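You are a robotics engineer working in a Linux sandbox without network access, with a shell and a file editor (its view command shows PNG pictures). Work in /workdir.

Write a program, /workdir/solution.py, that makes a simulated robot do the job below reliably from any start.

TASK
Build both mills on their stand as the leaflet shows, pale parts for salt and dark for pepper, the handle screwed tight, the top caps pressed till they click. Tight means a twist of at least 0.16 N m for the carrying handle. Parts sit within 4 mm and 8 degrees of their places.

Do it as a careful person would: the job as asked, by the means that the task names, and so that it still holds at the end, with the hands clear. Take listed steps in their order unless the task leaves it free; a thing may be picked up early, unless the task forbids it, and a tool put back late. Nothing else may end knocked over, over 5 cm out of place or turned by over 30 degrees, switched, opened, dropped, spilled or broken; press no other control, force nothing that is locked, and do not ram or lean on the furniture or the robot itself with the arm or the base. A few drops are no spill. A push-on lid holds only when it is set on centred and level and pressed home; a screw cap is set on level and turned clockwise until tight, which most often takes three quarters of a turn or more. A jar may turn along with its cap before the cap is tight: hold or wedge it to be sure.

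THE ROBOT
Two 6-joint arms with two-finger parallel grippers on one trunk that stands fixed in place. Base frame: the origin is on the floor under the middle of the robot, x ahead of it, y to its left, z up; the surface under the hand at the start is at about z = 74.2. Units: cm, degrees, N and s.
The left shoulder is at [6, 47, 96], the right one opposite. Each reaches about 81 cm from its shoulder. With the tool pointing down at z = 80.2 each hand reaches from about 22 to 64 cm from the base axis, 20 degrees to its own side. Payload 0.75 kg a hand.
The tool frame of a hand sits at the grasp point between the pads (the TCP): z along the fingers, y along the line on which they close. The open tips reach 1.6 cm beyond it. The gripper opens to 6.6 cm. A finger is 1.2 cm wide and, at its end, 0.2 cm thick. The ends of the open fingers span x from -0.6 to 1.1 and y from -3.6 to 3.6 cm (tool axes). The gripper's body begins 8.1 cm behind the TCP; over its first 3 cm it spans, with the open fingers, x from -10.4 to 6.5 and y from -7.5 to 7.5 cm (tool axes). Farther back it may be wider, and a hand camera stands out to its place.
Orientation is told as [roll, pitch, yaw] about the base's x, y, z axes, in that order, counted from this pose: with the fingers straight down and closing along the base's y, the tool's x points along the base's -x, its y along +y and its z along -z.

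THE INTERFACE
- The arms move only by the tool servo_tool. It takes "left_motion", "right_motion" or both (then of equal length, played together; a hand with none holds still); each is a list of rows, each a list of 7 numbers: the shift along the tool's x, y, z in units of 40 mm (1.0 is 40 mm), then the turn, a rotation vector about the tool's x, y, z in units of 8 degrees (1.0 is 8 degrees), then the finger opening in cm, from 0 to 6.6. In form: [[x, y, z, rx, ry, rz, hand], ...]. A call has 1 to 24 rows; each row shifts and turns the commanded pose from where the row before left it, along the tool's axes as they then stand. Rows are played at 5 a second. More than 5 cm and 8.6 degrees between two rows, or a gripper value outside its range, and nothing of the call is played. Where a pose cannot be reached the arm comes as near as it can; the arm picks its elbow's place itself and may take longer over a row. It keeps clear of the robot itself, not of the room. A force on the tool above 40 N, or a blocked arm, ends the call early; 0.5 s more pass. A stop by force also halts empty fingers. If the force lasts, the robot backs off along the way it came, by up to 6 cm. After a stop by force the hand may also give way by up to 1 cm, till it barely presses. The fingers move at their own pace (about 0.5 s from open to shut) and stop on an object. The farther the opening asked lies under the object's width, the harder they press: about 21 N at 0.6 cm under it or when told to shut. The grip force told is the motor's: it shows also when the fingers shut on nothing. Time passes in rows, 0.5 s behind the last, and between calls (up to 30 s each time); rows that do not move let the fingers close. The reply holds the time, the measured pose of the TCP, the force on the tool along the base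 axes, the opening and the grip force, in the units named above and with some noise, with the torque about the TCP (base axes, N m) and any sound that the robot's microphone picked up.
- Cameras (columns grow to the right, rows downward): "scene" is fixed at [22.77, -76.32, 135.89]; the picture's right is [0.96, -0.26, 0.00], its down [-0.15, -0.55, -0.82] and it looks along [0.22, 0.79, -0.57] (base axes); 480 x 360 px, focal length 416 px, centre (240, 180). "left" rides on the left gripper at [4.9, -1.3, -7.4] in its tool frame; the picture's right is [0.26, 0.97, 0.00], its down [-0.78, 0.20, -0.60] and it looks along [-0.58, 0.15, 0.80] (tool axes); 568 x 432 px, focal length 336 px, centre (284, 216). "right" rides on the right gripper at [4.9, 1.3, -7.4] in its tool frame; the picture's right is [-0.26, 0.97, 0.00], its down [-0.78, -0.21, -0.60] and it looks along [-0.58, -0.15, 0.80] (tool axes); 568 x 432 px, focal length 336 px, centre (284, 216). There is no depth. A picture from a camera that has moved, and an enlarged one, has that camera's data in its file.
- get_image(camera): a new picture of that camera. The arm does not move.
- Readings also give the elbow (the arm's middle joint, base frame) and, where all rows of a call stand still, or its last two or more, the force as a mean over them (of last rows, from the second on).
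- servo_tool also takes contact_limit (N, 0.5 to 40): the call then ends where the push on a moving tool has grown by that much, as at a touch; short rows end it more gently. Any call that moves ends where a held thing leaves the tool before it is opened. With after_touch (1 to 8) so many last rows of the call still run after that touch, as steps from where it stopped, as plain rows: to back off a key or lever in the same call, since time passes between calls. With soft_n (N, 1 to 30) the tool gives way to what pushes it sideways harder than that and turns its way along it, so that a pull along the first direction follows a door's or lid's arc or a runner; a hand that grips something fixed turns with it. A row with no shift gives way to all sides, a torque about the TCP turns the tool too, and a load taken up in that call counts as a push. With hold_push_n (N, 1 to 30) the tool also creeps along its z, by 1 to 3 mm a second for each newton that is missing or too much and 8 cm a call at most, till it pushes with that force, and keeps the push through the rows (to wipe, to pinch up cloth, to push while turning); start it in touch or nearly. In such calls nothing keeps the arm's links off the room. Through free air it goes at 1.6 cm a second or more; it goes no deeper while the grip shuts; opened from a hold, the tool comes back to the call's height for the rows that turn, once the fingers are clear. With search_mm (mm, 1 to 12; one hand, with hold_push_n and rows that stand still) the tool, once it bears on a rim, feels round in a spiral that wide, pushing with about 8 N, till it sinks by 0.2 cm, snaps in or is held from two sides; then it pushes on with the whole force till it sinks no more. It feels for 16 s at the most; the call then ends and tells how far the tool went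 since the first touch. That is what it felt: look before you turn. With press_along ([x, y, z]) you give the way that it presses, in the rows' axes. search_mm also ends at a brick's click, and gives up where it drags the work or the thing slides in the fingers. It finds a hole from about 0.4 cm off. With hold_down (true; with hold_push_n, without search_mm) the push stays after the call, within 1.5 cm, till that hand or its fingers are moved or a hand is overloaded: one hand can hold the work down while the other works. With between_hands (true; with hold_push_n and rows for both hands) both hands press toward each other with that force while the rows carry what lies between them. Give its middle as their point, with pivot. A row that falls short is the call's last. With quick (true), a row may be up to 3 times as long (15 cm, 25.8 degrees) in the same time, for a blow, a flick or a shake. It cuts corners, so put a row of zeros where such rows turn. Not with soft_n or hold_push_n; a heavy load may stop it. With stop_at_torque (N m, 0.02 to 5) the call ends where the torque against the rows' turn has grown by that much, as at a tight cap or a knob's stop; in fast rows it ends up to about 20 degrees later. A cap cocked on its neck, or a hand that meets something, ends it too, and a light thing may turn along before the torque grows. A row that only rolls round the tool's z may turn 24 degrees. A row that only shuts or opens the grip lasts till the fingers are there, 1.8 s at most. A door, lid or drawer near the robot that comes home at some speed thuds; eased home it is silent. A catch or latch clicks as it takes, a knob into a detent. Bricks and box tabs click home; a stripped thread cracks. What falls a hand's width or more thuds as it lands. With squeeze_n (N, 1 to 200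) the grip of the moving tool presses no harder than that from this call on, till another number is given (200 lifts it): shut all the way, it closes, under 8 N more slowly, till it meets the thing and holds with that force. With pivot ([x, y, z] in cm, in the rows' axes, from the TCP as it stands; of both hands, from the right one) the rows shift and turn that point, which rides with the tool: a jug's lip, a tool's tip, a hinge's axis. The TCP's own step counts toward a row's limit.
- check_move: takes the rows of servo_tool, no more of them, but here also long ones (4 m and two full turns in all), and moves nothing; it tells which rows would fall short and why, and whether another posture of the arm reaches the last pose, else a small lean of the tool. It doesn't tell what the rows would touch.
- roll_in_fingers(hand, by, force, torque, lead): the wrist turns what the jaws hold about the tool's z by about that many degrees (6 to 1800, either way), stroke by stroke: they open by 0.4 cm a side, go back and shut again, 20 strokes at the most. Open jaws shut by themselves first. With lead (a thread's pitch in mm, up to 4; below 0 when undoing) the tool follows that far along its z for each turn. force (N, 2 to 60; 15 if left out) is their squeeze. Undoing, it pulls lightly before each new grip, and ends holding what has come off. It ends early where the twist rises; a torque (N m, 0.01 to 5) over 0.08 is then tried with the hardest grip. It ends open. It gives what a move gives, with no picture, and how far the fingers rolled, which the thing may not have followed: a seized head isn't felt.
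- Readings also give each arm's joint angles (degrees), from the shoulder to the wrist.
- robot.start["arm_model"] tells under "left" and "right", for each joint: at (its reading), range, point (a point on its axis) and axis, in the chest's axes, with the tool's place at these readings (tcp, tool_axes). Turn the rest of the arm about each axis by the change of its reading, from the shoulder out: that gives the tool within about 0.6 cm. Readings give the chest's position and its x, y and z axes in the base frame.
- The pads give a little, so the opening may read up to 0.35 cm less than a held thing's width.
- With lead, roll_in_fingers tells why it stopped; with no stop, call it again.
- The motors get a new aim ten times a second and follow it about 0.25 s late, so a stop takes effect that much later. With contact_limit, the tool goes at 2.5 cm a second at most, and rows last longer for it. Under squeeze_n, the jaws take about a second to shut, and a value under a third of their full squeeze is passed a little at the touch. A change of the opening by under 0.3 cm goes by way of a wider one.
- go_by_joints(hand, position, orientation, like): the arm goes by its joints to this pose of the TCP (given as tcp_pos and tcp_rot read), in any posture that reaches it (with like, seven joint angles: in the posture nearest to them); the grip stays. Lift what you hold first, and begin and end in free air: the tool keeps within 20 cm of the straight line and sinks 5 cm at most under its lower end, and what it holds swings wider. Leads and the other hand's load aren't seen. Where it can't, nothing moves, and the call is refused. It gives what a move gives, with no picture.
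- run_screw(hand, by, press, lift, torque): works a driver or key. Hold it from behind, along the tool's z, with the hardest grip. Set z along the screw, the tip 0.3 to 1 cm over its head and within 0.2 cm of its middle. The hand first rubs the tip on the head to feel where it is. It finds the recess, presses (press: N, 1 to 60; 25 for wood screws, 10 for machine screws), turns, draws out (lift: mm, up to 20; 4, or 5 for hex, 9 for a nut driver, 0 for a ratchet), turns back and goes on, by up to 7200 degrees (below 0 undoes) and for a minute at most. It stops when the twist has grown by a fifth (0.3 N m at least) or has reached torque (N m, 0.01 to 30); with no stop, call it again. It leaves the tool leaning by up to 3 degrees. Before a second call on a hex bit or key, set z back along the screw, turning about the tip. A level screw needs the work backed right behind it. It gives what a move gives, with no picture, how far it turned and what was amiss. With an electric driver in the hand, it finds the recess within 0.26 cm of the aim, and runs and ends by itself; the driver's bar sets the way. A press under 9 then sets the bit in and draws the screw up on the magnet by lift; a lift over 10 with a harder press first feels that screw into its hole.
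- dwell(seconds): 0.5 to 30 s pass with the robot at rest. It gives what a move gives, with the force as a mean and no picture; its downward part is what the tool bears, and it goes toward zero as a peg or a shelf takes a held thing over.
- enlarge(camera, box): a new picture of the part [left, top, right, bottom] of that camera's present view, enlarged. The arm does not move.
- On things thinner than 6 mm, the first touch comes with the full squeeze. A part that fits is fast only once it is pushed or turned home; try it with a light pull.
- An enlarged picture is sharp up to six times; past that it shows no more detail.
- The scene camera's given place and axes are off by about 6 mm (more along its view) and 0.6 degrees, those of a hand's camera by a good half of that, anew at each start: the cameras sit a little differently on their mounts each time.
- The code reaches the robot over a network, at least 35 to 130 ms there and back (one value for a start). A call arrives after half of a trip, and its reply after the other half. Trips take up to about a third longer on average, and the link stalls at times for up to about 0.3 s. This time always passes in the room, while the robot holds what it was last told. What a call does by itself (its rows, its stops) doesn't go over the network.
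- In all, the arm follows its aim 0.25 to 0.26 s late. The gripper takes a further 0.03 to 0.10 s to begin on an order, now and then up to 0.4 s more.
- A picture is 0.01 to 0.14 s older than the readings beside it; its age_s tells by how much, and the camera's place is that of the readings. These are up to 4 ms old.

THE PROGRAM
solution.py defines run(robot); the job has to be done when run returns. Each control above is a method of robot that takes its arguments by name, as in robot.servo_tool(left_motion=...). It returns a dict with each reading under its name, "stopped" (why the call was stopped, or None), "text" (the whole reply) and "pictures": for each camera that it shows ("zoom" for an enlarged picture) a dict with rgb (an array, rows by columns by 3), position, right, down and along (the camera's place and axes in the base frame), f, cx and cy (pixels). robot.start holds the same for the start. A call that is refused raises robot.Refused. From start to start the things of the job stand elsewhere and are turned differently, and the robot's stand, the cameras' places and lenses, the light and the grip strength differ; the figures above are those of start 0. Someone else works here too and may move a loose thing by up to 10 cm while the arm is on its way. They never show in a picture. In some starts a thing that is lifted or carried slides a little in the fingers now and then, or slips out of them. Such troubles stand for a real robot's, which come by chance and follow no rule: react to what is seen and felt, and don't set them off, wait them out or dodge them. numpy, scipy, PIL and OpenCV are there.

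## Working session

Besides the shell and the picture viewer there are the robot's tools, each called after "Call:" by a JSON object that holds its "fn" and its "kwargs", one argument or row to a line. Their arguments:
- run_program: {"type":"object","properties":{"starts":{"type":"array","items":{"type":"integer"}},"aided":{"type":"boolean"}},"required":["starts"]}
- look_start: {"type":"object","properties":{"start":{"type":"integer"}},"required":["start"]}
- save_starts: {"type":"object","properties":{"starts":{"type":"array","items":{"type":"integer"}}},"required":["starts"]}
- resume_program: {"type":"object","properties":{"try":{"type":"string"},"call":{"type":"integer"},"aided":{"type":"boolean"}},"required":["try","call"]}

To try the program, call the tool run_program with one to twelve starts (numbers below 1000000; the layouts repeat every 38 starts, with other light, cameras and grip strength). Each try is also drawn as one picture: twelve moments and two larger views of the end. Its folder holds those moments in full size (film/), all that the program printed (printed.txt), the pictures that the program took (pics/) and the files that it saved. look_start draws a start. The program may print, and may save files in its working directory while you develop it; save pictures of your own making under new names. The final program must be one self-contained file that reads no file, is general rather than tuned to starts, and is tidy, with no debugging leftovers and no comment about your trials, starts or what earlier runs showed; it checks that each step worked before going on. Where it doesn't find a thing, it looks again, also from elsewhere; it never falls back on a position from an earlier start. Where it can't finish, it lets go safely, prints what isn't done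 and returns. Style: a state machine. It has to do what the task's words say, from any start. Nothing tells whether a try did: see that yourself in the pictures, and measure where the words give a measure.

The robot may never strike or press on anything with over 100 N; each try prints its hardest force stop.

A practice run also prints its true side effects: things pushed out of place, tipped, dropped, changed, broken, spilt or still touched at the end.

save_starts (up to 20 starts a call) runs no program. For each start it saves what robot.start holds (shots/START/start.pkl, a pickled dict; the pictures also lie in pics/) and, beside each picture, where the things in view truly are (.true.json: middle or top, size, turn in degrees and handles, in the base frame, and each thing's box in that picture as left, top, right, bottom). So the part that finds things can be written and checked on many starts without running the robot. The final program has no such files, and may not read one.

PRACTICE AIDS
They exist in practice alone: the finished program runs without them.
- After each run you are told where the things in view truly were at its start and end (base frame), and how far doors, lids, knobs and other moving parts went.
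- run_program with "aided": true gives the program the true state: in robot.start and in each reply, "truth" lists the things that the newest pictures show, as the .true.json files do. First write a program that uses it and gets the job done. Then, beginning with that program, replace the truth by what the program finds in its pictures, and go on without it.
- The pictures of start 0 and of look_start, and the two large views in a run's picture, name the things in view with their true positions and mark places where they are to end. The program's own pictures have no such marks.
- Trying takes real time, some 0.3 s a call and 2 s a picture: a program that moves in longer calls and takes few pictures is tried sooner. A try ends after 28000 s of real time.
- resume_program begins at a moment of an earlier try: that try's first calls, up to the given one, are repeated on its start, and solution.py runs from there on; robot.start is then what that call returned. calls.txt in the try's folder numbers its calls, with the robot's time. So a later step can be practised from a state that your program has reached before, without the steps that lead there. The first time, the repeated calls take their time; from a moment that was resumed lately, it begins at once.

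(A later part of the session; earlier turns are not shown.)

```bash
cd /workdir && cat exp/debug.py build.py dbg.py t25.py; ls runs | tail -12; ls
```

```text
import glob, pickle, builtins, os, time, traceback, sys
np.set_printoptions(precision=2,suppress=True,linewidth=200)
_out=open('out.txt','w')
def log(*a): builtins.print(*a,file=_out,flush=True)
def print(*a): log('PRINT',*a)
class Spy:
    def __init__(s,robot): s.__dict__.update(robot=robot,start=robot.start,Refused=robot.Refused,n=0,last=None,truth=robot.start.get('truth'),known={})
    def __getattr__(s,name):
        def call(**k):
            r=getattr(s.robot,name)(**k); s.n+=1; s.last=r
            if r.get('truth'): s.truth=r['truth']
            if r.get('stopped') or r.get('heard'): log('   !!',s.n,name,r.get('stopped'),r.get('heard'))
            return r
        return call
def overlay(pic,things):
    im=pic.rgb.copy(); im[pic.blind>0,2]=np.minimum(im[pic.blind>0,2].astype(int)+35,255)
    for t in things:
        for u in Outline(pic,t,things,7.0).uv: cv2.circle(im,tuple(int(v) for v in np.round(u*8)),7,(255,0,0),-1,cv2.LINE_AA,3)
    return im if pic.camera.parent is None else im[::-1,::-1]
def truth_of(job,thing):
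    c=[t for t in job.rig.robot.truth or [] if t['name'].split()[-1]==thing.kind]
    if not c: return ''
    t=min(c,key=lambda t:norm(t['centre']-thing.middle)); return 'true %s tilt %s err %s'%(t['centre'],t['tilt'],thing.middle-t['centre'])
os.makedirs('ov',exist_ok=True); os.makedirs('ck',exist_ok=True)
FITS=[0]; _fit=Belief.fit
def fit(self,*a,**k): FITS[0]+=1; return _fit(self,*a,**k)
Belief.fit=fit
_observe=Job.observe
def observe(self,pictures,subjects):
    part=self.part; n=self.rig.robot.n; b=part.pose; f0=FITS[0]; things=self.kit.things
    if DUMP: checkpoint(self,'obs',([(p.f,p.centre,p.camera,cv2.imencode('.png',p.blind)[1]) for p in pictures],subjects))
    r=_observe(self,pictures,subjects)
    for i,p in enumerate(pictures): cv2.imwrite('ov/%04d_%d.jpg'%(n,i),overlay(p,things)[:,:,::-1])
    log('   see',n,'x%d'%(FITS[0]-f0),'%.2f'%r,''.join(self.rig.cameras[p.camera][0] for p in pictures),*['%s:%s'%(t.kind,'/'.join('%.2f(%d)'%(o.support(),len(o)) for o in (Outline(p,t,things) for p in pictures))) for t in subjects],'moved',part.pose.p-b.p,'tilt %.1f'%part.tilt,truth_of(self,part))
    return r
Job.observe=observe
_settle=Rig.settle
def settle(self,arm,goal,point=np.zeros(3),**k):
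    n=self.robot.n; e0=arm.tool.pose.out(point)-goal.out(point); r=_settle(self,arm,goal,point,**k)
    log('   settle',n,'+%d'%(self.robot.n-n),e0,'->',arm.tool.pose.out(point)-goal.out(point),np.degrees(arm.tool.pose.minus(goal)[3:]),r); return r
Rig.settle=settle
_play=Rig.play
def play(self,arm,postures,*a,**k):
    r=_play(self,arm,postures,*a,**k)
    log('      play',self.robot.n,arm.side[0],len(postures),'err',arm.joints.pose.p-arm.kinematics.pose(postures[-1]).p,np.degrees(arm.posture-postures[-1]),'F',self.reply[arm.side+'_ft_force'],'M',self.reply[arm.side+'_ft_torque'],'w',arm.width,self.reply[arm.side+'_grasp_force'])
    return r
Rig.play=play
_parts=Survey.find_parts
def find_parts(self,*a):
    n=self.rig.robot.n
    with open('ck/%04d_surveypics.pkl'%n,'wb') as f: Pick(f).dump((self.rig,self.kit,a,[(cv2.imencode('.png',p.rgb)[1],p.f,p.centre,p.camera,{k:v for k,v in p.readings.items() if k!='pictures'},cv2.imencode('.png',p.blind)[1]) for p in self.pictures]))
    _parts(self,*a); things=self.kit.things
    for i,p in enumerate(self.pictures): cv2.imwrite('ov/%04d_s%02d.jpg'%(n,i),overlay(p,things)[:,:,::-1])
    log('   FOUND',n,*['%s(%.1f,%.1f,%.1f%s) %.2f/%.1f'%(t.kind,*t.pose.p[:2],t.pose.p[2]-TABLE,' tilt %.0f'%t.tilt if t.tilt>4 else '',support(self.pictures,[t],things),t.shade) for t in things])
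Survey.find_parts=find_parts
DUMP=True
class Pick(pickle.Pickler):
    def persistent_id(s,o):
        if isinstance(o,Spy): return 'robot'
        if isinstance(o,dict) and 'rgb' in o and 'along' in o: return 'lens %s %r %r %r'%(np.shape(o['rgb']),float(o['f']),float(o['cx']),float(o['cy']))
    def reducer_override(s,o):
        if isinstance(o,type) and globals().get(o.__name__) is o and o.__module__!='builtins' and not o.__module__.startswith(('scipy','collections','itertools')): return eval,('__import__("builtins").NS["%s"]'%o.__name__,)
        if isinstance(o,Shape): return eval,('__import__("builtins").NS["SHAPES"]["%s"]'%[k for k,v in SHAPES.items() if v is o][0],)
        return NotImplemented
builtins.NS=globals()
def checkpoint(job,name,extra=None):
    with open('ck/%04d_%s.pkl'%(job.rig.robot.n,name),'wb') as f: Pick(f).dump((job,name,job.rig.robot.n,extra))
def unpickle(path,spy=None):
    def persistent(i):
        if i=='robot': return spy
        shape,rest=i[5:].split(') '); f,cx,cy=map(float,rest.split()); return dict(rgb=np.zeros(eval(shape+')'),np.uint8),f=f,cx=cx,cy=cy,along=0)
    u=pickle.Unpickler(open(path,'rb')); u.persistent_load=persistent; return u.load()
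def restore(path,spy):
    job,name,n,extra=unpickle(path,spy); spy.n=n; return job,getattr(job,name)
def drive(job,state,stop=lambda job,state:False):
    t0=time.time()
    try:
        while state and not stop(job,state):
            log(job.rig.robot.n,state.__name__,job.kit.todo[0][:] if job.kit.todo else '','t=%.0f real=%.0f cpu=%.0f'%(job.rig.reply['t'],time.time()-t0,time.process_time()))
            checkpoint(job,state.__name__); name=state.__name__; state=job.advance(state)
            if name=='choose' and state.__name__=='approach': log('   plan',job.arm.side,job.part.kind,job.part.pose.p,'lean %.0f heading %.0f'%(np.degrees(np.arccos(-job.grip.axis[2])),bearing(job.facing[:,0])),'' if job.goal.step else 'ASIDE %s'%job.goal.point,[(t.kind,s[:]) for t,s in job.errands.items()])
    except Exception: log(traceback.format_exc()); builtins.print(traceback.format_exc()[-300:])
    log('END',job.rig.robot.n,len(job.kit.todo))
def run(robot):
    job=Job(Spy(robot)); drive(job,job.survey)
import glob,sys
def source(extra=(),upto='z'):
    return ''.join(open(f).read() for f in sorted(glob.glob('/workdir/src/*.py')) if f.split('/')[-1][0]<=upto)+''.join('\n\n'+open(f).read() for f in extra)
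if __name__=='__main__':
    open('/workdir/solution.py','w').write(source(sys.argv[1:]))
import sys,pickle,builtins,os,glob
from dev import *
import S
builtins.NS=vars(S)
def load(path):
    def persistent(i):
        if i=='robot': return None
        shape,rest=i[5:].split(') '); f,cx,cy=map(float,rest.split()); return dict(rgb=np.zeros(eval(shape+')'),np.uint8),f=f,cx=cx,cy=cy,along=0)
    u=pickle.Unpickler(open(glob.glob(path)[0],'rb')); u.persistent_load=persistent
    return u.load()
from dev import *
import time
L={**pickle.load(open('tmp/lay0.pkl','rb')),**pickle.load(open('tmp/lay1.pkl','rb'))}
def kit_of(n):
    k=Kit()
    for kind,p,R,name in L[n]:
        t=Thing(kind,Pose(p,R if kind in('stand','rack') else None)); t.shade=-p[1] if 0 else (1 if 'salt' in name else 0 if 'pepper' in name else p[1])
        if kind=='stand': k.stand=t
        elif kind=='rack': k.racks=[t]
        else: k.loose.append(t)
    k.surroundings=Surroundings([t.pose.p[:2] for t in k.things]); return k
if __name__=='__main__':
  for n in eval(sys.argv[1]):
    rig=Rig(FakeRobot(start_of(n))); k=k0=kit_of(n); out=[]; t0=time.time()
    while k.todo:
        s=k.todo[0]; part=k.part_for(s)
        if part:
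            p=k.plan_step(rig.arms,3)
            if p.cost>3.5: out.append('%s%s(%.0f,%.0f)=%.0f'%(s.kind,(s.mill or ' ')[0],*part.pose.p[:2],p.cost))
        k=k.after_step()
    t1=time.time(); e=k0.errands(rig.arms) if len(sys.argv)>2 else {}
    print(n,*out,'|',*['%s(%.0f,%.0f)@%s'%(p.kind,*p.pose.p[:2],s.kind+(s.mill or ' ')[0]) for p,s in e.items()],'%.0f %.0fs'%(t1-t0,time.time()-t1),flush=True)
017_start6
017_start9
018_start3
019_start3
020_start3
021_start0
022_start0
023_start0
023_start7
023_start9
024_start0
025_start0
build.py
dbg.py
dev.py
exp
lib0.py
mont.py
old
pics
runs
shots
solution.py
src
start0
t1.py
t10.py
t11.py
t12.py
t13.py
t14.py
t15.py
t16.py
t17.py
t18.py
t2.py
t20.py
t21.py
t22.py
t23.py
t24.py
t25.py
t26.py
t27.py
t28.py
t29.py
t3.py
t30.py
t31.py
t4.py
t5.py
t6.py
t7.py
t8.py
t9.py
tmp
```

```bash
cd /workdir && grep -v "^      play" runs/023_start7/out.txt | cut -c1-230 | head -230
```

```text
0 survey ('handle', None) t=0 real=0 cpu=0
   FOUND 40 stand(49.1,-6.6,0.0) 0.75/0.0 rack(62.0,-6.2,0.0) 0.77/0.0 head(53.0,-24.6,0.1) 0.82/4.3 collar(40.3,16.2,-0.0) 0.73/5.0 handle(48.4,11.0,0.0) 0.76/4.4 ring(33.3,-22.5,0.0) 0.68/3.9 collar(40.5,-25.2,-0.0) 0.67/4.8 cap
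40 choose ('handle', None) t=55 real=130 cpu=40
   plan right handle [48.37 11.03 74.19] lean 45 heading 54  [('ring', ('ring', 'salt'))]
40 approach ('handle', None) t=55 real=133 cpu=44
   see 42 x1 0.78 r handle:0.78(92) moved [ 0.02 -0.08  0.02] tilt 0.1 true [48.6, 11.0, 82.4] tilt 0 err [-0.2  -0.02  0.06]
   see 44 x1 0.77 r handle:0.77(113) moved [-0.05 -0.05  0.02] tilt 0.2 true [48.6, 11.0, 82.4] tilt 0 err [-0.24 -0.07  0.08]
44 grasp ('handle', None) t=92 real=158 cpu=45
   settle 46 +0 [-0.07  0.08 -0.  ] -> [-0.07  0.08 -0.  ] [0.35 0.06 0.16] True
48 carry ('handle', None) t=98 real=164 cpu=45
49 align ('handle', None) t=101 real=168 cpu=45
   see 55 x2 0.67 rls handle:0.70(66)/0.82(175)/0.73(168) stand:0.00(0)/0.74(174)/0.60(365) moved [ 0.21 -0.04 -0.01] tilt 0.8 true [50.4, -6.5, 88.3] tilt 1 err [-0.31 -0.11  0.04]
   settle 56 +4 [ 0.22 -0.03  1.33] -> [-0.02  0.06  0.08] [ 0.04 -0.01 -0.18] True
60 thread ('handle', None) t=115 real=188 cpu=46
61 align ('handle', None) t=117 real=190 cpu=46
   see 65 x1 0.65 rls handle:0.73(67)/0.78(190)/0.66(171) stand:0.00(0)/0.73(140)/0.57(355) moved [-0.25 -0.21  0.01] tilt 1.7 true [50.2, -6.9, 87.2] tilt 2 err [-0.26 -0.08  0.09]
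   settle 66 +3 [-0.2  -0.47  0.56] -> [ 0.07  0.04 -0.02] [-0.21  0.26  0.03] True
   see 72 x1 0.65 rls handle:0.72(67)/0.78(194)/0.67(176) stand:0.00(0)/0.69(135)/0.62(348) moved [ 0.06  0.03 -0.02] tilt 0.1 true [50.4, -6.4, 86.9] tilt 0 err [-0.28 -0.15  0.  ]
   settle 73 +5 [0.17 0.02 0.  ] -> [0.13 0.05 0.11] [-0.02 -0.05 -0.06] False
78 thread ('handle', None) t=131 real=211 cpu=48
79 align ('handle', None) t=133 real=213 cpu=48
   see 84 x1 0.67 rls handle:0.74(65)/0.77(201)/0.70(169) stand:0.00(0)/0.74(184)/0.60(358) moved [-0.25 -0.12  0.05] tilt 0.9 true [50.2, -6.6, 87.8] tilt 1 err [-0.28 -0.15  0.07]
   settle 85 +5 [-0.11 -0.21  1.03] -> [ 0.02 -0.11 -0.05] [-0.15  0.19 -0.39] False
   see 93 x1 0.67 rls handle:0.72(65)/0.77(210)/0.68(176) stand:0.00(0)/0.73(137)/0.62(347) moved [ 0.05 -0.04 -0.03] tilt 0.3 true [50.4, -6.6, 86.8] tilt 1 err [-0.35 -0.12  0.06]
   settle 94 +2 [ 0.09 -0.18 -0.07] -> [-0.06  0.01 -0.07] [-0.07  0.12  0.11] True
96 thread ('handle', None) t=151 real=238 cpu=50
97 lower ('handle', None) t=152 real=239 cpu=50
97 engage ('handle', None) t=152 real=239 cpu=50
99 regrip ('handle', None) t=159 real=248 cpu=50
   see 101 x3 0.00 r handle:0.77(127) stand:0.00(0) moved [-0.16 -0.03 -0.04] tilt 0.6 true [50.2, -6.5, 85.3] tilt 0 err [-0.23 -0.05  0.12]
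PRINT Trouble in 'regrip': the handle is not seen where it should be
101 recover ('handle', None) t=161 real=253 cpu=50
103 survey ('handle', None) t=165 real=256 cpu=50
   FOUND 142 stand(49.2,-6.6,0.0) 0.75/0.0 rack(62.0,-6.2,0.0) 0.78/0.0 head(53.1,-24.7,0.1) 0.81/4.3 collar(40.4,16.1,-0.0) 0.73/5.0 handle(50.0,-6.6,3.0) 0.74/4.5 ring(33.3,-22.5,0.0) 0.68/4.0 cap(57.8,-18.2,0.1) 0.76/4.8 collar
142 choose ('handle', None) t=220 real=370 cpu=98
   plan right handle [49.95 -6.61 77.11] lean 35 heading 43  [('ring', ('ring', 'salt'))]
142 approach ('handle', None) t=220 real=373 cpu=101
   see 144 x1 0.75 r handle:0.75(97) moved [-0.01 -0.02 -0.  ] tilt 0.1 true [50.2, -6.5, 85.3] tilt 0 err [-0.25 -0.11  0.05]
   see 146 x1 0.72 r handle:0.72(109) moved [-0.03 -0.01  0.02] tilt 0.3 true [50.2, -6.5, 85.3] tilt 0 err [-0.27 -0.11  0.07]
146 grasp ('handle', None) t=256 real=402 cpu=102
   settle 148 +3 [-0.08  0.14  0.05] -> [ 0.02  0.02 -0.08] [-0.13  0.16  0.09] True
152 lower ('handle', None) t=263 real=409 cpu=102
152 engage ('handle', None) t=263 real=409 cpu=102
153 regrip ('handle', None) t=266 real=414 cpu=102
   see 155 x2 0.56 r handle:0.72(133) stand:0.56(31) moved [-0.26  0.01  0.04] tilt 0.3 true [50.2, -6.5, 85.3] tilt 0 err [-0.35 -0.12  0.12]
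   settle 157 +0 [ 0.01  0.15 -0.17] -> [ 0.01  0.15 -0.17] [ 0.14 -0.13 -0.51] True
157 screw ('handle', None) t=274 real=423 cpu=103
166 regrip ('handle', None) t=287 real=435 cpu=103
   see 168 x1 0.56 r handle:0.73(137) stand:0.56(46) moved [-0.01  0.02  0.02] tilt 0.4 true [50.2, -6.5, 85.3] tilt 0 err [-0.34 -0.1   0.13]
   settle 170 +0 [ 0.14  0.02 -0.08] -> [ 0.14  0.02 -0.08] [-0.04  0.02 -0.53] True
171 screw ('handle', None) t=294 real=443 cpu=103
180 regrip ('handle', None) t=307 real=460 cpu=103
   see 182 x1 0.56 r handle:0.75(136) stand:0.56(41) moved [-0.03  0.01 -0.02] tilt 0.5 true [50.2, -6.5, 85.2] tilt 0 err [-0.35 -0.09  0.21]
   settle 184 +0 [-0.02  0.01 -0.1 ] -> [-0.02  0.01 -0.1 ] [ 0.08 -0.08 -0.27] True
185 screw ('handle', None) t=316 real=469 cpu=103
194 regrip ('handle', None) t=328 real=486 cpu=103
   see 196 x1 0.55 r handle:0.75(134) stand:0.55(34) moved [-0.04  0.02 -0.03] tilt 0.6 true [50.2, -6.5, 85.2] tilt 0 err [-0.38 -0.08  0.18]
   settle 198 +0 [ 0.02 -0.04 -0.07] -> [ 0.02 -0.04 -0.07] [ 0.05  0.06 -0.27] True
199 screw ('handle', None) t=337 real=496 cpu=104
208 regrip ('handle', None) t=350 real=509 cpu=104
   see 210 x1 0.56 r handle:0.73(134) stand:0.56(34) moved [-0.01  0.01 -0.03] tilt 0.7 true [50.2, -6.5, 85.2] tilt 0 err [-0.39 -0.07  0.14]
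   settle 212 +0 [-0.08  0.08  0.04] -> [-0.08  0.08  0.04] [ 0.29  0.32 -0.37] True
213 screw ('handle', None) t=358 real=516 cpu=104
222 regrip ('handle', None) t=371 real=528 cpu=104
   see 224 x1 0.55 r handle:0.76(132) stand:0.55(28) moved [-0.02  0.01 -0.03] tilt 0.8 true [50.2, -6.5, 85.1] tilt 0 err [-0.39 -0.07  0.21]
   settle 226 +1 [-0.05  0.15  0.08] -> [ 0.08  0.04 -0.05] [ 0.11 -0.05  0.09] True
228 screw ('handle', None) t=381 real=536 cpu=104
237 regrip ('handle', None) t=393 real=549 cpu=104
   see 239 x1 0.55 r handle:0.65(134) stand:0.55(34) moved [-0.    0.01 -0.04] tilt 0.8 true [50.2, -6.5, 85.1] tilt 0 err [-0.4  -0.07  0.17]
   settle 241 +0 [0.02 0.07 0.02] -> [0.02 0.07 0.02] [ 0.51  0.17 -0.33] True
242 screw ('handle', None) t=402 real=557 cpu=105
251 regrip ('handle', None) t=415 real=570 cpu=105
   see 253 x1 0.57 r handle:0.74(132) stand:0.57(31) moved [-0.02  0.01 -0.03] tilt 0.8 true [50.2, -6.5, 85.1] tilt 0 err [-0.41 -0.06  0.14]
   settle 255 +0 [0.   0.03 0.03] -> [0.   0.03 0.03] [ 0.36  0.33 -0.08] True
256 screw ('handle', None) t=424 real=578 cpu=105
265 regrip ('handle', None) t=437 real=595 cpu=105
   see 267 x1 0.57 r handle:0.75(132) stand:0.57(30) moved [ 0.   -0.   -0.05] tilt 0.9 true [50.3, -6.5, 85.0] tilt 0 err [-0.5  -0.06  0.19]
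   settle 269 +1 [0.01 0.22 0.09] -> [-0.03  0.03 -0.2 ] [0.06 0.12 0.01] True
271 screw ('handle', None) t=447 real=605 cpu=105
280 regrip ('handle', None) t=459 real=621 cpu=105
   see 282 x1 0.56 r handle:0.76(135) stand:0.56(46) moved [ 0.02  0.01 -0.03] tilt 0.8 true [50.3, -6.5, 85.0] tilt 0 err [-0.49 -0.06  0.16]
   settle 284 +0 [ 0.05 -0.04 -0.17] -> [ 0.05 -0.04 -0.17] [ 0.04  0.01 -0.15] True
285 screw ('handle', None) t=468 real=629 cpu=106
294 regrip ('handle', None) t=481 real=644 cpu=106
   see 296 x1 0.57 r handle:0.75(134) stand:0.57(43) moved [-0.01  0.   -0.04] tilt 0.9 true [50.3, -6.5, 84.9] tilt 0 err [-0.49 -0.05  0.23]
   settle 298 +0 [0.08 0.02 0.05] -> [0.08 0.02 0.05] [-0.14 -0.09 -0.34] True
299 screw ('handle', None) t=490 real=653 cpu=106
308 regrip ('handle', None) t=502 real=668 cpu=106
   see 310 x1 0.57 r handle:0.70(131) stand:0.57(31) moved [-0.02  0.   -0.03] tilt 0.9 true [50.3, -6.5, 84.9] tilt 0 err [-0.5  -0.05  0.19]
   settle 312 +0 [-0.09  0.09 -0.14] -> [-0.09  0.09 -0.14] [ 0.43  0.44 -0.07] True
313 screw ('handle', None) t=511 real=677 cpu=107
322 regrip ('handle', None) t=524 real=696 cpu=107
   see 324 x1 0.55 r handle:0.74(132) stand:0.55(35) moved [-0.01 -0.   -0.04] tilt 0.9 true [50.3, -6.5, 84.9] tilt 0 err [-0.51 -0.05  0.15]
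   settle 326 +0 [ 0.02  0.03 -0.12] -> [ 0.02  0.03 -0.12] [ 0.05  0.13 -0.14] True
327 screw ('handle', None) t=532 real=705 cpu=107
336 regrip ('handle', None) t=545 real=723 cpu=107
   see 338 x1 0.57 r handle:0.73(130) stand:0.57(31) moved [-0.01 -0.   -0.04] tilt 0.9 true [50.3, -6.5, 84.8] tilt 0 err [-0.52 -0.05  0.21]
   settle 340 +0 [-0.09  0.09 -0.16] -> [-0.09  0.09 -0.16] [0.26 0.19 0.02] True
341 screw ('handle', None) t=554 real=734 cpu=107
344 release ('handle', None) t=558 real=740 cpu=107
346 inspect ('handle', None) t=562 real=743 cpu=107
   see 349 x1 0.71 rls handle:0.69(112)/0.70(128)/0.74(262) moved [ 0.3  -0.09 -0.16] tilt 0.1 true [50.3, -6.5, 84.8] tilt 0 err [-0.33 -0.08  0.05]
349 choose ('foot', 'salt') t=562 real=747 cpu=108
   plan left foot [33.32  0.13 73.97] lean 30 heading -80  [('ring', ('ring', 'salt'))]
349 approach ('foot', 'salt') t=562 real=748 cpu=109
   see 352 x2 0.57 l foot:0.57(321) moved [ 0.03 -0.29 -0.02] tilt 0.1 true [33.6, 0.1, 75.0] tilt 0 err [-0.25 -0.26 -0.15]
   see 354 x1 0.63 l foot:0.63(381) moved [ 0.07 -0.09 -0.01] tilt 0.2 true [33.6, 0.1, 75.0] tilt 0 err [-0.18 -0.35 -0.16]
354 grasp ('foot', 'salt') t=574 real=761 cpu=110
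   settle 356 +0 [ 0.06 -0.12  0.05] -> [ 0.06 -0.12  0.05] [ 0.24 -0.17  0.19] True
358 carry ('foot', 'salt') t=580 real=766 cpu=110
359 align ('foot', 'salt') t=584 real=772 cpu=110
   see 363 x1 0.65 lr foot:0.63(371)/0.68(165) stand:0.76(89)/0.78(243) moved [-0.5   0.47 -0.07] tilt 1.1 true [49.0, 1.6, 78.4] tilt 1 err [-0.19 -0.16 -0.01]
   settle 364 +2 [-0.82  0.62  0.34] -> [-0.   -0.01 -0.07] [-0.5  -0.68 -1.53] True
   see 368 x1 0.64 lr foot:0.65(371)/0.64(186) stand:0.68(95)/0.82(219) moved [-0.    0.03 -0.02] tilt 0.9 true [49.8, 1.0, 77.9] tilt 2 err [-0.24 -0.1  -0.02]
   settle 369 +0 [ 0.03 -0.   -0.1 ] -> [ 0.03 -0.   -0.1 ] [-0.5  -0.79 -1.59] True
369 thread ('foot', 'salt') t=596 real=793 cpu=112
370 lower ('foot', 'salt') t=598 real=795 cpu=112
371 release ('foot', 'salt') t=599 real=796 cpu=112
373 inspect ('foot', 'salt') t=603 real=800 cpu=112
   see 375 x1 0.63 lr foot:0.63(345)/0.63(251) moved [-0.06  0.1  -0.42] tilt 0.5 true [49.9, 0.8, 76.7] tilt 0 err [-0.19 -0.11  0.04]
375 choose ('foot', 'pepper') t=603 real=802 cpu=112
   plan right foot [ 31.64 -15.63  74.15] lean 25 heading 91  [('ring', ('ring', 'salt'))]
375 approach ('foot', 'pepper') t=603 real=803 cpu=113
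   see 378 x1 0.58 r foot:0.58(318) moved [-0.01  0.   -0.04] tilt 0.2 true [32.0, -15.5, 75.0] tilt 0 err [-0.37 -0.12  0.01]
   see 380 x1 0.66 r foot:0.66(377) moved [-0.02  0.06 -0.03] tilt 0.3 true [32.0, -15.5, 75.0] tilt 0 err [-0.39 -0.06 -0.02]
380 grasp ('foot', 'pepper') t=613 real=812 cpu=114
   settle 382 +0 [-0.   -0.1  -0.06] -> [-0.   -0.1  -0.06] [-0.31 -0.27  0.06] True
384 carry ('foot', 'pepper') t=619 real=819 cpu=114
385 align ('foot', 'pepper') t=623 real=825 cpu=114
   see 389 x1 0.63 rl foot:0.64(366)/0.63(134) stand:0.64(90)/0.79(208) moved [ 0.07 -0.11  0.07] tilt 1.3 true [50.5, -14.0, 78.9] tilt 0 err [-0.28 -0.18 -0.03]
   settle 390 +5 [-0.27 -0.06  0.84] -> [0.05 0.05 0.02] [ 0.03 -0.34 -0.05] True
395 thread ('foot', 'pepper') t=635 real=841 cpu=114
396 align ('foot', 'pepper') t=637 real=843 cpu=114
   see 399 x1 0.64 rl foot:0.61(368)/0.66(158) stand:0.70(87)/0.71(233) moved [-0.08 -0.14  0.01] tilt 0.7 true [50.6, -14.1, 78.6] tilt 1 err [-0.21 -0.24  0.11]
   settle 400 +2 [-0.2  -0.23  0.74] -> [0.02 0.05 0.03] [ 0.08 -0.05 -0.02] True
402 thread ('foot', 'pepper') t=643 real=852 cpu=115
403 lower ('foot', 'pepper') t=644 real=854 cpu=115
404 release ('foot', 'pepper') t=645 real=856 cpu=115
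406 inspect ('foot', 'pepper') t=649 real=861 cpu=115
   see 408 x1 0.58 rl foot:0.57(342)/0.59(281) moved [-0.15 -0.06 -0.18] tilt 0.8 true [50.7, -13.8, 76.7] tilt 0 err [-0.22 -0.31  0.07]
408 choose ('spindle', 'salt') t=649 real=864 cpu=116
   plan left spindle [60.27 -0.42 74.69] lean 50 heading -51  [('ring', ('ring', 'salt'))]
408 approach ('spindle', 'salt') t=649 real=864 cpu=116
   see 411 x1 0.64 l spindle:0.64(58) moved [-0.05  0.02 -0.01] tilt 0.1 true [60.5, -0.3, 81.5] tilt 0 err [-0.27 -0.11 -0.02]
   see 413 x1 0.71 l spindle:0.71(65) moved [ 0.05 -0.05  0.03] tilt 0.1 true [60.5, -0.3, 81.5] tilt 0 err [-0.21 -0.16  0.01]
413 grasp ('spindle', 'salt') t=658 real=873 cpu=117
   settle 415 +1 [ 0.13 -0.05  0.3 ] -> [ 0.1  -0.07  0.05] [ 0.15 -0.16 -0.04] True
418 carry ('spindle', 'salt') t=665 real=879 cpu=117
419 align ('spindle', 'salt') t=669 real=884 cpu=117
   see 424 x1 0.65 lrs spindle:0.78(36)/0.47(143)/0.78(45) foot:0.00(0)/0.69(275)/0.62(287) moved [ 0.29  0.1  -0.07] tilt 2.6 true [49.7, 1.0, 85.2] tilt 2 err [-0.23 -0.08 -0.  ]
   settle 425 +3 [0.03 0.2  0.69] -> [-0.07 -0.    0.05] [-0.77 -0.5  -1.14] True
   see 431 x1 0.63 lrs spindle:0.77(38)/0.57(151)/0.73(51) foot:0.00(0)/0.64(234)/0.62(279) moved [-0.05  0.08  0.06] tilt 0.1 true [49.8, 0.9, 84.5] tilt 0 err [-0.22 -0.14  0.06]
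   settle 432 +1 [-0.12  0.09  0.17] -> [-0.09  0.02  0.08] [-0.13  0.12 -1.  ] True
433 thread ('spindle', 'salt') t=683 real=906 cpu=119
434 lower ('spindle', 'salt') t=684 real=908 cpu=119
434 release ('spindle', 'salt') t=684 real=908 cpu=119
436 inspect ('spindle', 'salt') t=688 real=911 cpu=119
   see 438 x1 0.74 lr spindle:0.81(69)/0.68(130) moved [-0.11  0.2  -0.19] tilt 0.1 true [49.9, 0.8, 83.0] tilt 0 err [-0.13 -0.22 -0.  ]
438 choose ('spindle', 'pepper') t=688 real=913 cpu=119
   plan right spindle [62.04 -6.21 74.6 ] lean 55 heading 76  [('ring', ('ring', 'salt'))]
438 approach ('spindle', 'pepper') t=688 real=914 cpu=120
   see 441 x1 0.73 r spindle:0.73(57) moved [ 0.06  0.15 -0.  ] tilt 0.1 true [62.3, -6.0, 81.5] tilt 0 err [-0.19 -0.06 -0.1 ]
   see 443 x1 0.80 r spindle:0.80(63) moved [0.1  0.26 0.03] tilt 0.1 true [62.3, -6.0, 81.5] tilt 0 err [-0.1   0.21 -0.07]
443 grasp ('spindle', 'pepper') t=700 real=923 cpu=121
   settle 445 +0 [ 0.01  0.01 -0.01] -> [ 0.01  0.01 -0.01] [ 0.14  0.07 -0.04] True
447 carry ('spindle', 'pepper') t=706 real=928 cpu=121
449 align ('spindle', 'pepper') t=713 real=935 cpu=121
   see 453 x1 0.63 rl spindle:0.80(29)/0.60(150) foot:0.00(0)/0.63(313) moved [-0.13 -0.17 -0.13] tilt 0.8 true [50.3, -14.1, 85.3] tilt 2 err [-0.15 -0.16 -0.16]
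   settle 454 +4 [-0.28 -0.2   0.64] -> [-0.   -0.03 -0.03] [ 0.06 -0.19  0.88] True
458 thread ('spindle', 'pepper') t=725 real=949 cpu=122
459 align ('spindle', 'pepper') t=726 real=951 cpu=122
   see 462 x1 0.63 rl spindle:0.79(29)/0.60(150) foot:0.00(0)/0.63(311) moved [-0.1  -0.11  0.01] tilt 0.7 true [50.5, -14.0, 85.3] tilt 0 err [-0.15 -0.19 -0.16]
   settle 463 +2 [-0.24 -0.09  0.8 ] -> [ 0.03 -0.07  0.02] [-0.02  0.48  0.63] True
465 thread ('spindle', 'pepper') t=732 real=959 cpu=122
466 lower ('spindle', 'pepper') t=733 real=960 cpu=122
466 release ('spindle', 'pepper') t=733 real=960 cpu=122
468 inspect ('spindle', 'pepper') t=737 real=963 cpu=122
   see 471 x1 0.63 rls spindle:0.69(58)/0.59(133)/0.62(64) moved [-0.08  0.07  0.03] tilt 0.4 true [50.6, -14.0, 83.0] tilt 0 err [-0.31 -0.17 -0.07]
471 choose ('spring', 'salt') t=737 real=967 cpu=123
   plan left spring [38.16 -7.17 74.14] lean 40 heading -39  [('ring', ('ring', 'salt'))]
471 approach ('spring', 'salt') t=737 real=968 cpu=124
   see 474 x1 0.65 l spring:0.65(56) moved [ 0.04 -0.06 -0.  ] tilt 0.1 true [38.4, -7.1, 75.1] tilt 0 err [-0.2  -0.13  0.04]
   see 476 x1 0.66 l spring:0.66(76) moved [-0.03  0.02 -0.03] tilt 0.2 true [38.4, -7.1, 75.1] tilt 0 err [-0.23 -0.12  0.  ]
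476 grasp ('spring', 'salt') t=748 real=980 cpu=125
   settle 478 +1 [-0.07  0.01  0.13] -> [ 0.05 -0.11 -0.09] [-0.06  0.24 -0.4 ] True
481 carry ('spring', 'salt') t=755 real=992 cpu=125
482 align ('spring', 'salt') t=758 real=1001 cpu=125
   see 487 x1 0.79 lrs spring:0.69(57)/0.92(30)/0.00(0) spindle:0.74(24)/0.77(43)/0.89(33) moved [0.1  0.31 0.08] tilt 1.0 true [50.1, 1.1, 93.0] tilt 2 err [-0.26 -0.14  0.1 ]
   settle 488 +3 [0.14 0.32 1.68] -> [ 0.04 -0.02  0.05] [-0.18 -0.46  0.09] True
   see 493 x1 0.72 lr spring:0.68(60)/0.77(27) spindle:0.79(35)/0.82(43) moved [0.01 0.06 0.01] tilt 0.7 true [50.0, 0.8, 91.4] tilt 2 err [-0.25 -0.16  0.07]
   settle 494 +0 [0.09 0.   0.14] -> [0.09 0.   0.14] [-0.15 -0.78  0.09] True
494 thread ('spring', 'salt') t=770 real=1029 cpu=127
   see 497 x1 0.63 lr spring:0.63(60)/0.64(26) moved [-0.01  0.04 -0.06] tilt 0.4 true [50.0, 0.8, 89.5] tilt 1 err [-0.26 -0.13  0.19]
497 lower ('spring', 'salt') t=772 real=1034 cpu=128
502 release ('spring', 'salt') t=781 real=1046 cpu=128
504 inspect ('spring', 'salt') t=785 real=1051 cpu=128
   see 506 x1 0.63 lr spring:0.61(51)/0.66(46) moved [-0.03  0.06 -0.11] tilt 1.1 true [50.0, 0.7, 79.4] tilt 0 err [-0.2  -0.17  0.04]
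506 choose ('spring', 'pepper') t=785 real=1054 cpu=128
   plan right spring [ 37.97 -14.35  74.14] lean 45 heading 6  [('ring', ('ring', 'salt'))]
506 approach ('spring', 'pepper') t=785 real=1055 cpu=129
   see 509 x1 0.69 r spring:0.69(55) moved [ 0.01  0.05 -0.01] tilt 0.0 true [38.3, -14.2, 75.1] tilt 0 err [-0.32 -0.1   0.03]
   see 511 x1 0.65 r spring:0.65(70) moved [ 0.06  0.02 -0.02] tilt 0.1 true [38.3, -14.2, 75.1] tilt 0 err [-0.26 -0.08  0.01]
511 grasp ('spring', 'pepper') t=798 real=1069 cpu=130
   settle 513 +0 [-0.06  0.06  0.08] -> [-0.06  0.06  0.08] [ 0.15 -0.06  0.14] True
515 carry ('spring', 'pepper') t=803 real=1077 cpu=130
517 align ('spring', 'pepper') t=810 real=1097 cpu=130
   see 521 x1 0.66 rl spring:0.70(47)/0.61(27) spindle:0.76(29)/0.80(46) moved [ 0.05 -0.19  0.1 ] tilt 0.8 true [50.5, -14.2, 91.9] tilt 1 err [-0.31 -0.21  0.05]
   settle 522 +1 [-0.17 -0.12  0.56] -> [-0.08  0.02  0.06] [ 0.04 -0.29 -0.8 ] True
523 thread ('spring', 'pepper') t=819 real=1116 cpu=131
   see 526 x1 0.73 rl spring:0.71(47)/0.75(32) moved [-0.02 -0.01 -0.02] tilt 0.5 true [50.6, -14.0, 89.6] tilt 1 err [-0.31 -0.26  0.14]
526 lower ('spring', 'pepper') t=821 real=1121 cpu=132
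531 release ('spring', 'pepper') t=830 real=1134 cpu=132
533 inspect ('spring', 'pepper') t=834 real=1138 cpu=132
   see 536 x1 0.63 rls spring:0.64(51)/0.58(49)/0.66(49) moved [ 0.09  0.04 -0.17] tilt 0.5 true [50.9, -13.9, 79.4] tilt 0 err [-0.3  -0.23 -0.02]
536 choose ('ring', 'salt') t=834 real=1141 cpu=133
   plan left ring [63.47 15.87 74.22] lean 25 heading -48 ASIDE [32.59 -6.7  74.15] [('ring', ('ring', 'salt'))]
536 approach ('ring', 'salt') t=834 real=1142 cpu=134
   see 539 x1 0.69 l ring:0.69(148) moved [ 0.04 -0.05 -0.02] tilt 2.6 true [63.6, 16.1, 75.5] tilt 4 err [-0.05 -0.23  0.1 ]
   see 541 x1 0.73 l ring:0.73(195) moved [ 0.   -0.01 -0.01] tilt 2.8 true [63.6, 16.1, 75.5] tilt 4 err [-0.05 -0.23  0.09]
541 grasp ('ring', 'salt') t=847 real=1155 cpu=134
   settle 543 +0 [-0.13  0.04 -0.02] -> [-0.13  0.04 -0.02] [ 0.15  0.21 -0.1 ] True
545 carry ('ring', 'salt') t=853 real=1163 cpu=134
   see 550 x1 0.72 lrs ring:0.76(184)/0.20(4)/0.73(83) moved [ 0.14  0.15 -0.14] tilt 2.9 true [33.3, -6.4, 79.4] tilt 2 err [-0.31 -0.17 -0.04]
550 lower ('ring', 'salt') t=861 real=1178 cpu=135
552 release ('ring', 'salt') t=866 real=1184 cpu=135
554 inspect ('ring', 'salt') t=870 real=1187 cpu=135
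   see 557 x1 0.78 lrs ring:0.77(178)/0.80(79)/0.77(107) moved [-0.04 -0.01 -0.07] tilt 1.0 true [32.9, -6.6, 75.6] tilt 0 err [-0.23 -0.21 -0.1 ]
557 choose ('ring', 'salt') t=870 real=1190 cpu=136
   plan left ring [32.68 -6.83 74.1 ] lean 45 heading -94  []
557 approach ('ring', 'salt') t=870 real=1191 cpu=137
```

```bash
cd /workdir && cat dev.py; cat t30.py | head -40
```

```text
import pickle, numpy as np, cv2, json
from scipy.spatial.transform import Rotation as Rot
from PIL import Image
def camR(p): return np.array([p['right'],p['down'],p['along']]).T
def proj(p,X,R=None,C=None):
    R=camR(p) if R is None else R; C=p['position'] if C is None else C
    Q=(np.asarray(X,float)-C)@R
    return np.stack([p['cx']+p['f']*Q[...,0]/Q[...,2],p['cy']+p['f']*Q[...,1]/Q[...,2]],-1),Q[...,2]
def circ(c,r,z,n=48):
    a=np.linspace(0,2*np.pi,n,endpoint=False); return np.stack([c[0]+r*np.cos(a),c[1]+r*np.sin(a),z+0*a],1)
def tile(ims,out,cols):
    h=max(i.shape[0] for i in ims); w=max(i.shape[1] for i in ims); rows=(len(ims)+cols-1)//cols
    M=np.zeros((h*rows,w*cols,3),np.uint8)
    for k,i in enumerate(ims):
        if i.ndim==2: i=np.dstack([i]*3)
        M[(k//cols)*h:(k//cols)*h+i.shape[0],(k%cols)*w:(k%cols)*w+i.shape[1]]=i
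    Image.fromarray(M).save(out)
def loadpic(path):
    p=json.load(open(path.replace('.png','.json')))
    p={k:(np.array(v) if isinstance(v,list) else v) for k,v in p.items()}
    p['rgb']=np.array(Image.open(path).convert('RGB')); return p
import build
open('/workdir/tmp/S.py','w').write(build.source())
import sys; sys.path.insert(0,'/workdir/tmp')
import S
from S import *
np.set_printoptions(precision=2,suppress=True,linewidth=160)
def truth_things(T):
    out=[]
    for t in T:
        k=t['name'].split()[-1]; c=t['centre']; h=SHAPES[k].height
        z=c[2]-h/2
        if abs(z-TABLE)<0.11 and t['foot_top_z'][0]>74.05: z=TABLE
        th=Thing(k,Pose([c[0],c[1],z],turn_z(t['yaw']))); th.name=t['name']; th.tilt=t['tilt']; out.append(th)
    return out
class FakeRobot:
    def __init__(s,start): s.start=start
def start_of(n): return pickle.load(open(f'/workdir/shots/{n}/start.pkl','rb'))
def prior(kind): return deviations(0.1,0.03,2 if kind=='head' else 0.15,0.4 if kind in('stand','rack') else 0.01)
def cam_pose(p):
    u,_,v=np.linalg.svd(camR(p)); return Pose(p['position'],u@v)
def draw(pic,things,scale=1,others=(),flip=False,col=(255,0,0),spacing=5.0):
    im=cv2.resize(pic.rgb,None,fx=scale,fy=scale,interpolation=cv2.INTER_CUBIC)
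    b=cv2.resize(pic.blind,None,fx=scale,fy=scale,interpolation=cv2.INTER_NEAREST)>0
    im[b,2]=np.minimum(im[b,2].astype(int)+50,255)
    for t in things:
        o=Outline(pic,t,list(things)+list(others),spacing)
        for u in o.uv: cv2.circle(im,tuple(int(v) for v in np.round(((u+0.5)*scale-0.5)*8)),6,col,-1,cv2.LINE_AA,3)
    return np.ascontiguousarray(im[::-1,::-1]) if flip else im
def finger_mask(rgb):
    m=(rgb.max(2)<48).astype(np.uint8); m=cv2.morphologyEx(m,cv2.MORPH_OPEN,np.ones((9,9),np.uint8))
    n,l=cv2.connectedComponents(m); keep=[k for k in set(l[-1])|set(l[:,0])|set(l[:,-1]) if k]
    return cv2.dilate(np.isin(l,keep).astype(np.uint8),np.ones((9,9),np.uint8))
R0=np.diag([-1.,1,-1])
def tcp_of(r,s): return Pose(r[s+'_tcp_pos'],Rot.from_euler('xyz',r[s+'_tcp_rot'],degrees=True).as_matrix()@R0)
import glob
def layout(n):
    T={}
    for f in glob.glob(f'/workdir/shots/{n%38}/pics/*.true.json'):
        j=json.load(open(f)); j=j if isinstance(j,list) else j.get('things',j)
        for t in j: T[t['name'],tuple(t['centre'])]=t
    return [t for t in T.values()]
from dev import *
res=pickle.load(open('runs/025_start0/probes.pkl','rb')); rig=Rig(FakeRobot(start_of(0))); a,b=rig.arms
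def gap(sp,X,Z):
    d=sp[:,[0,2]]-[X,Z]; g=norm(np.maximum(d,0),axis=1)+np.minimum(d.max(1),0)-sp[:,3]; return g.min(),g.argmin()
for tag,side,why,p,R,q in res:
    qq=a.kinematics.solve(Pose(p,R))
    if qq is None: continue
    sp=a.spheres(qq,6.6)
    if 'body' in why: print(tag,p,[('%.1f'%gap(sp,X,Z)[0],int(gap(sp,X,Z)[1])) for X,Z in((18,83.5),(19,84),(20,84))],len(sp),FINGERS,np.degrees(qq).round())
    if 'other' in why: print(tag,p,arm_gap(sp,b.spheres(q,6.6)))
q=np.radians([ -81.09,19.7,130.82,75.5,44.91,-144.4]); print(gap(a.spheres(q,6.6),18,83.5),gap(a.spheres(q,6.6),19,84))
j=__import__('dbg').load('runs/023_start9/ck/0063_recover.pkl')[0]; print(arm_gap(j.arms[0].spheres(),j.arms[1].spheres()))
```

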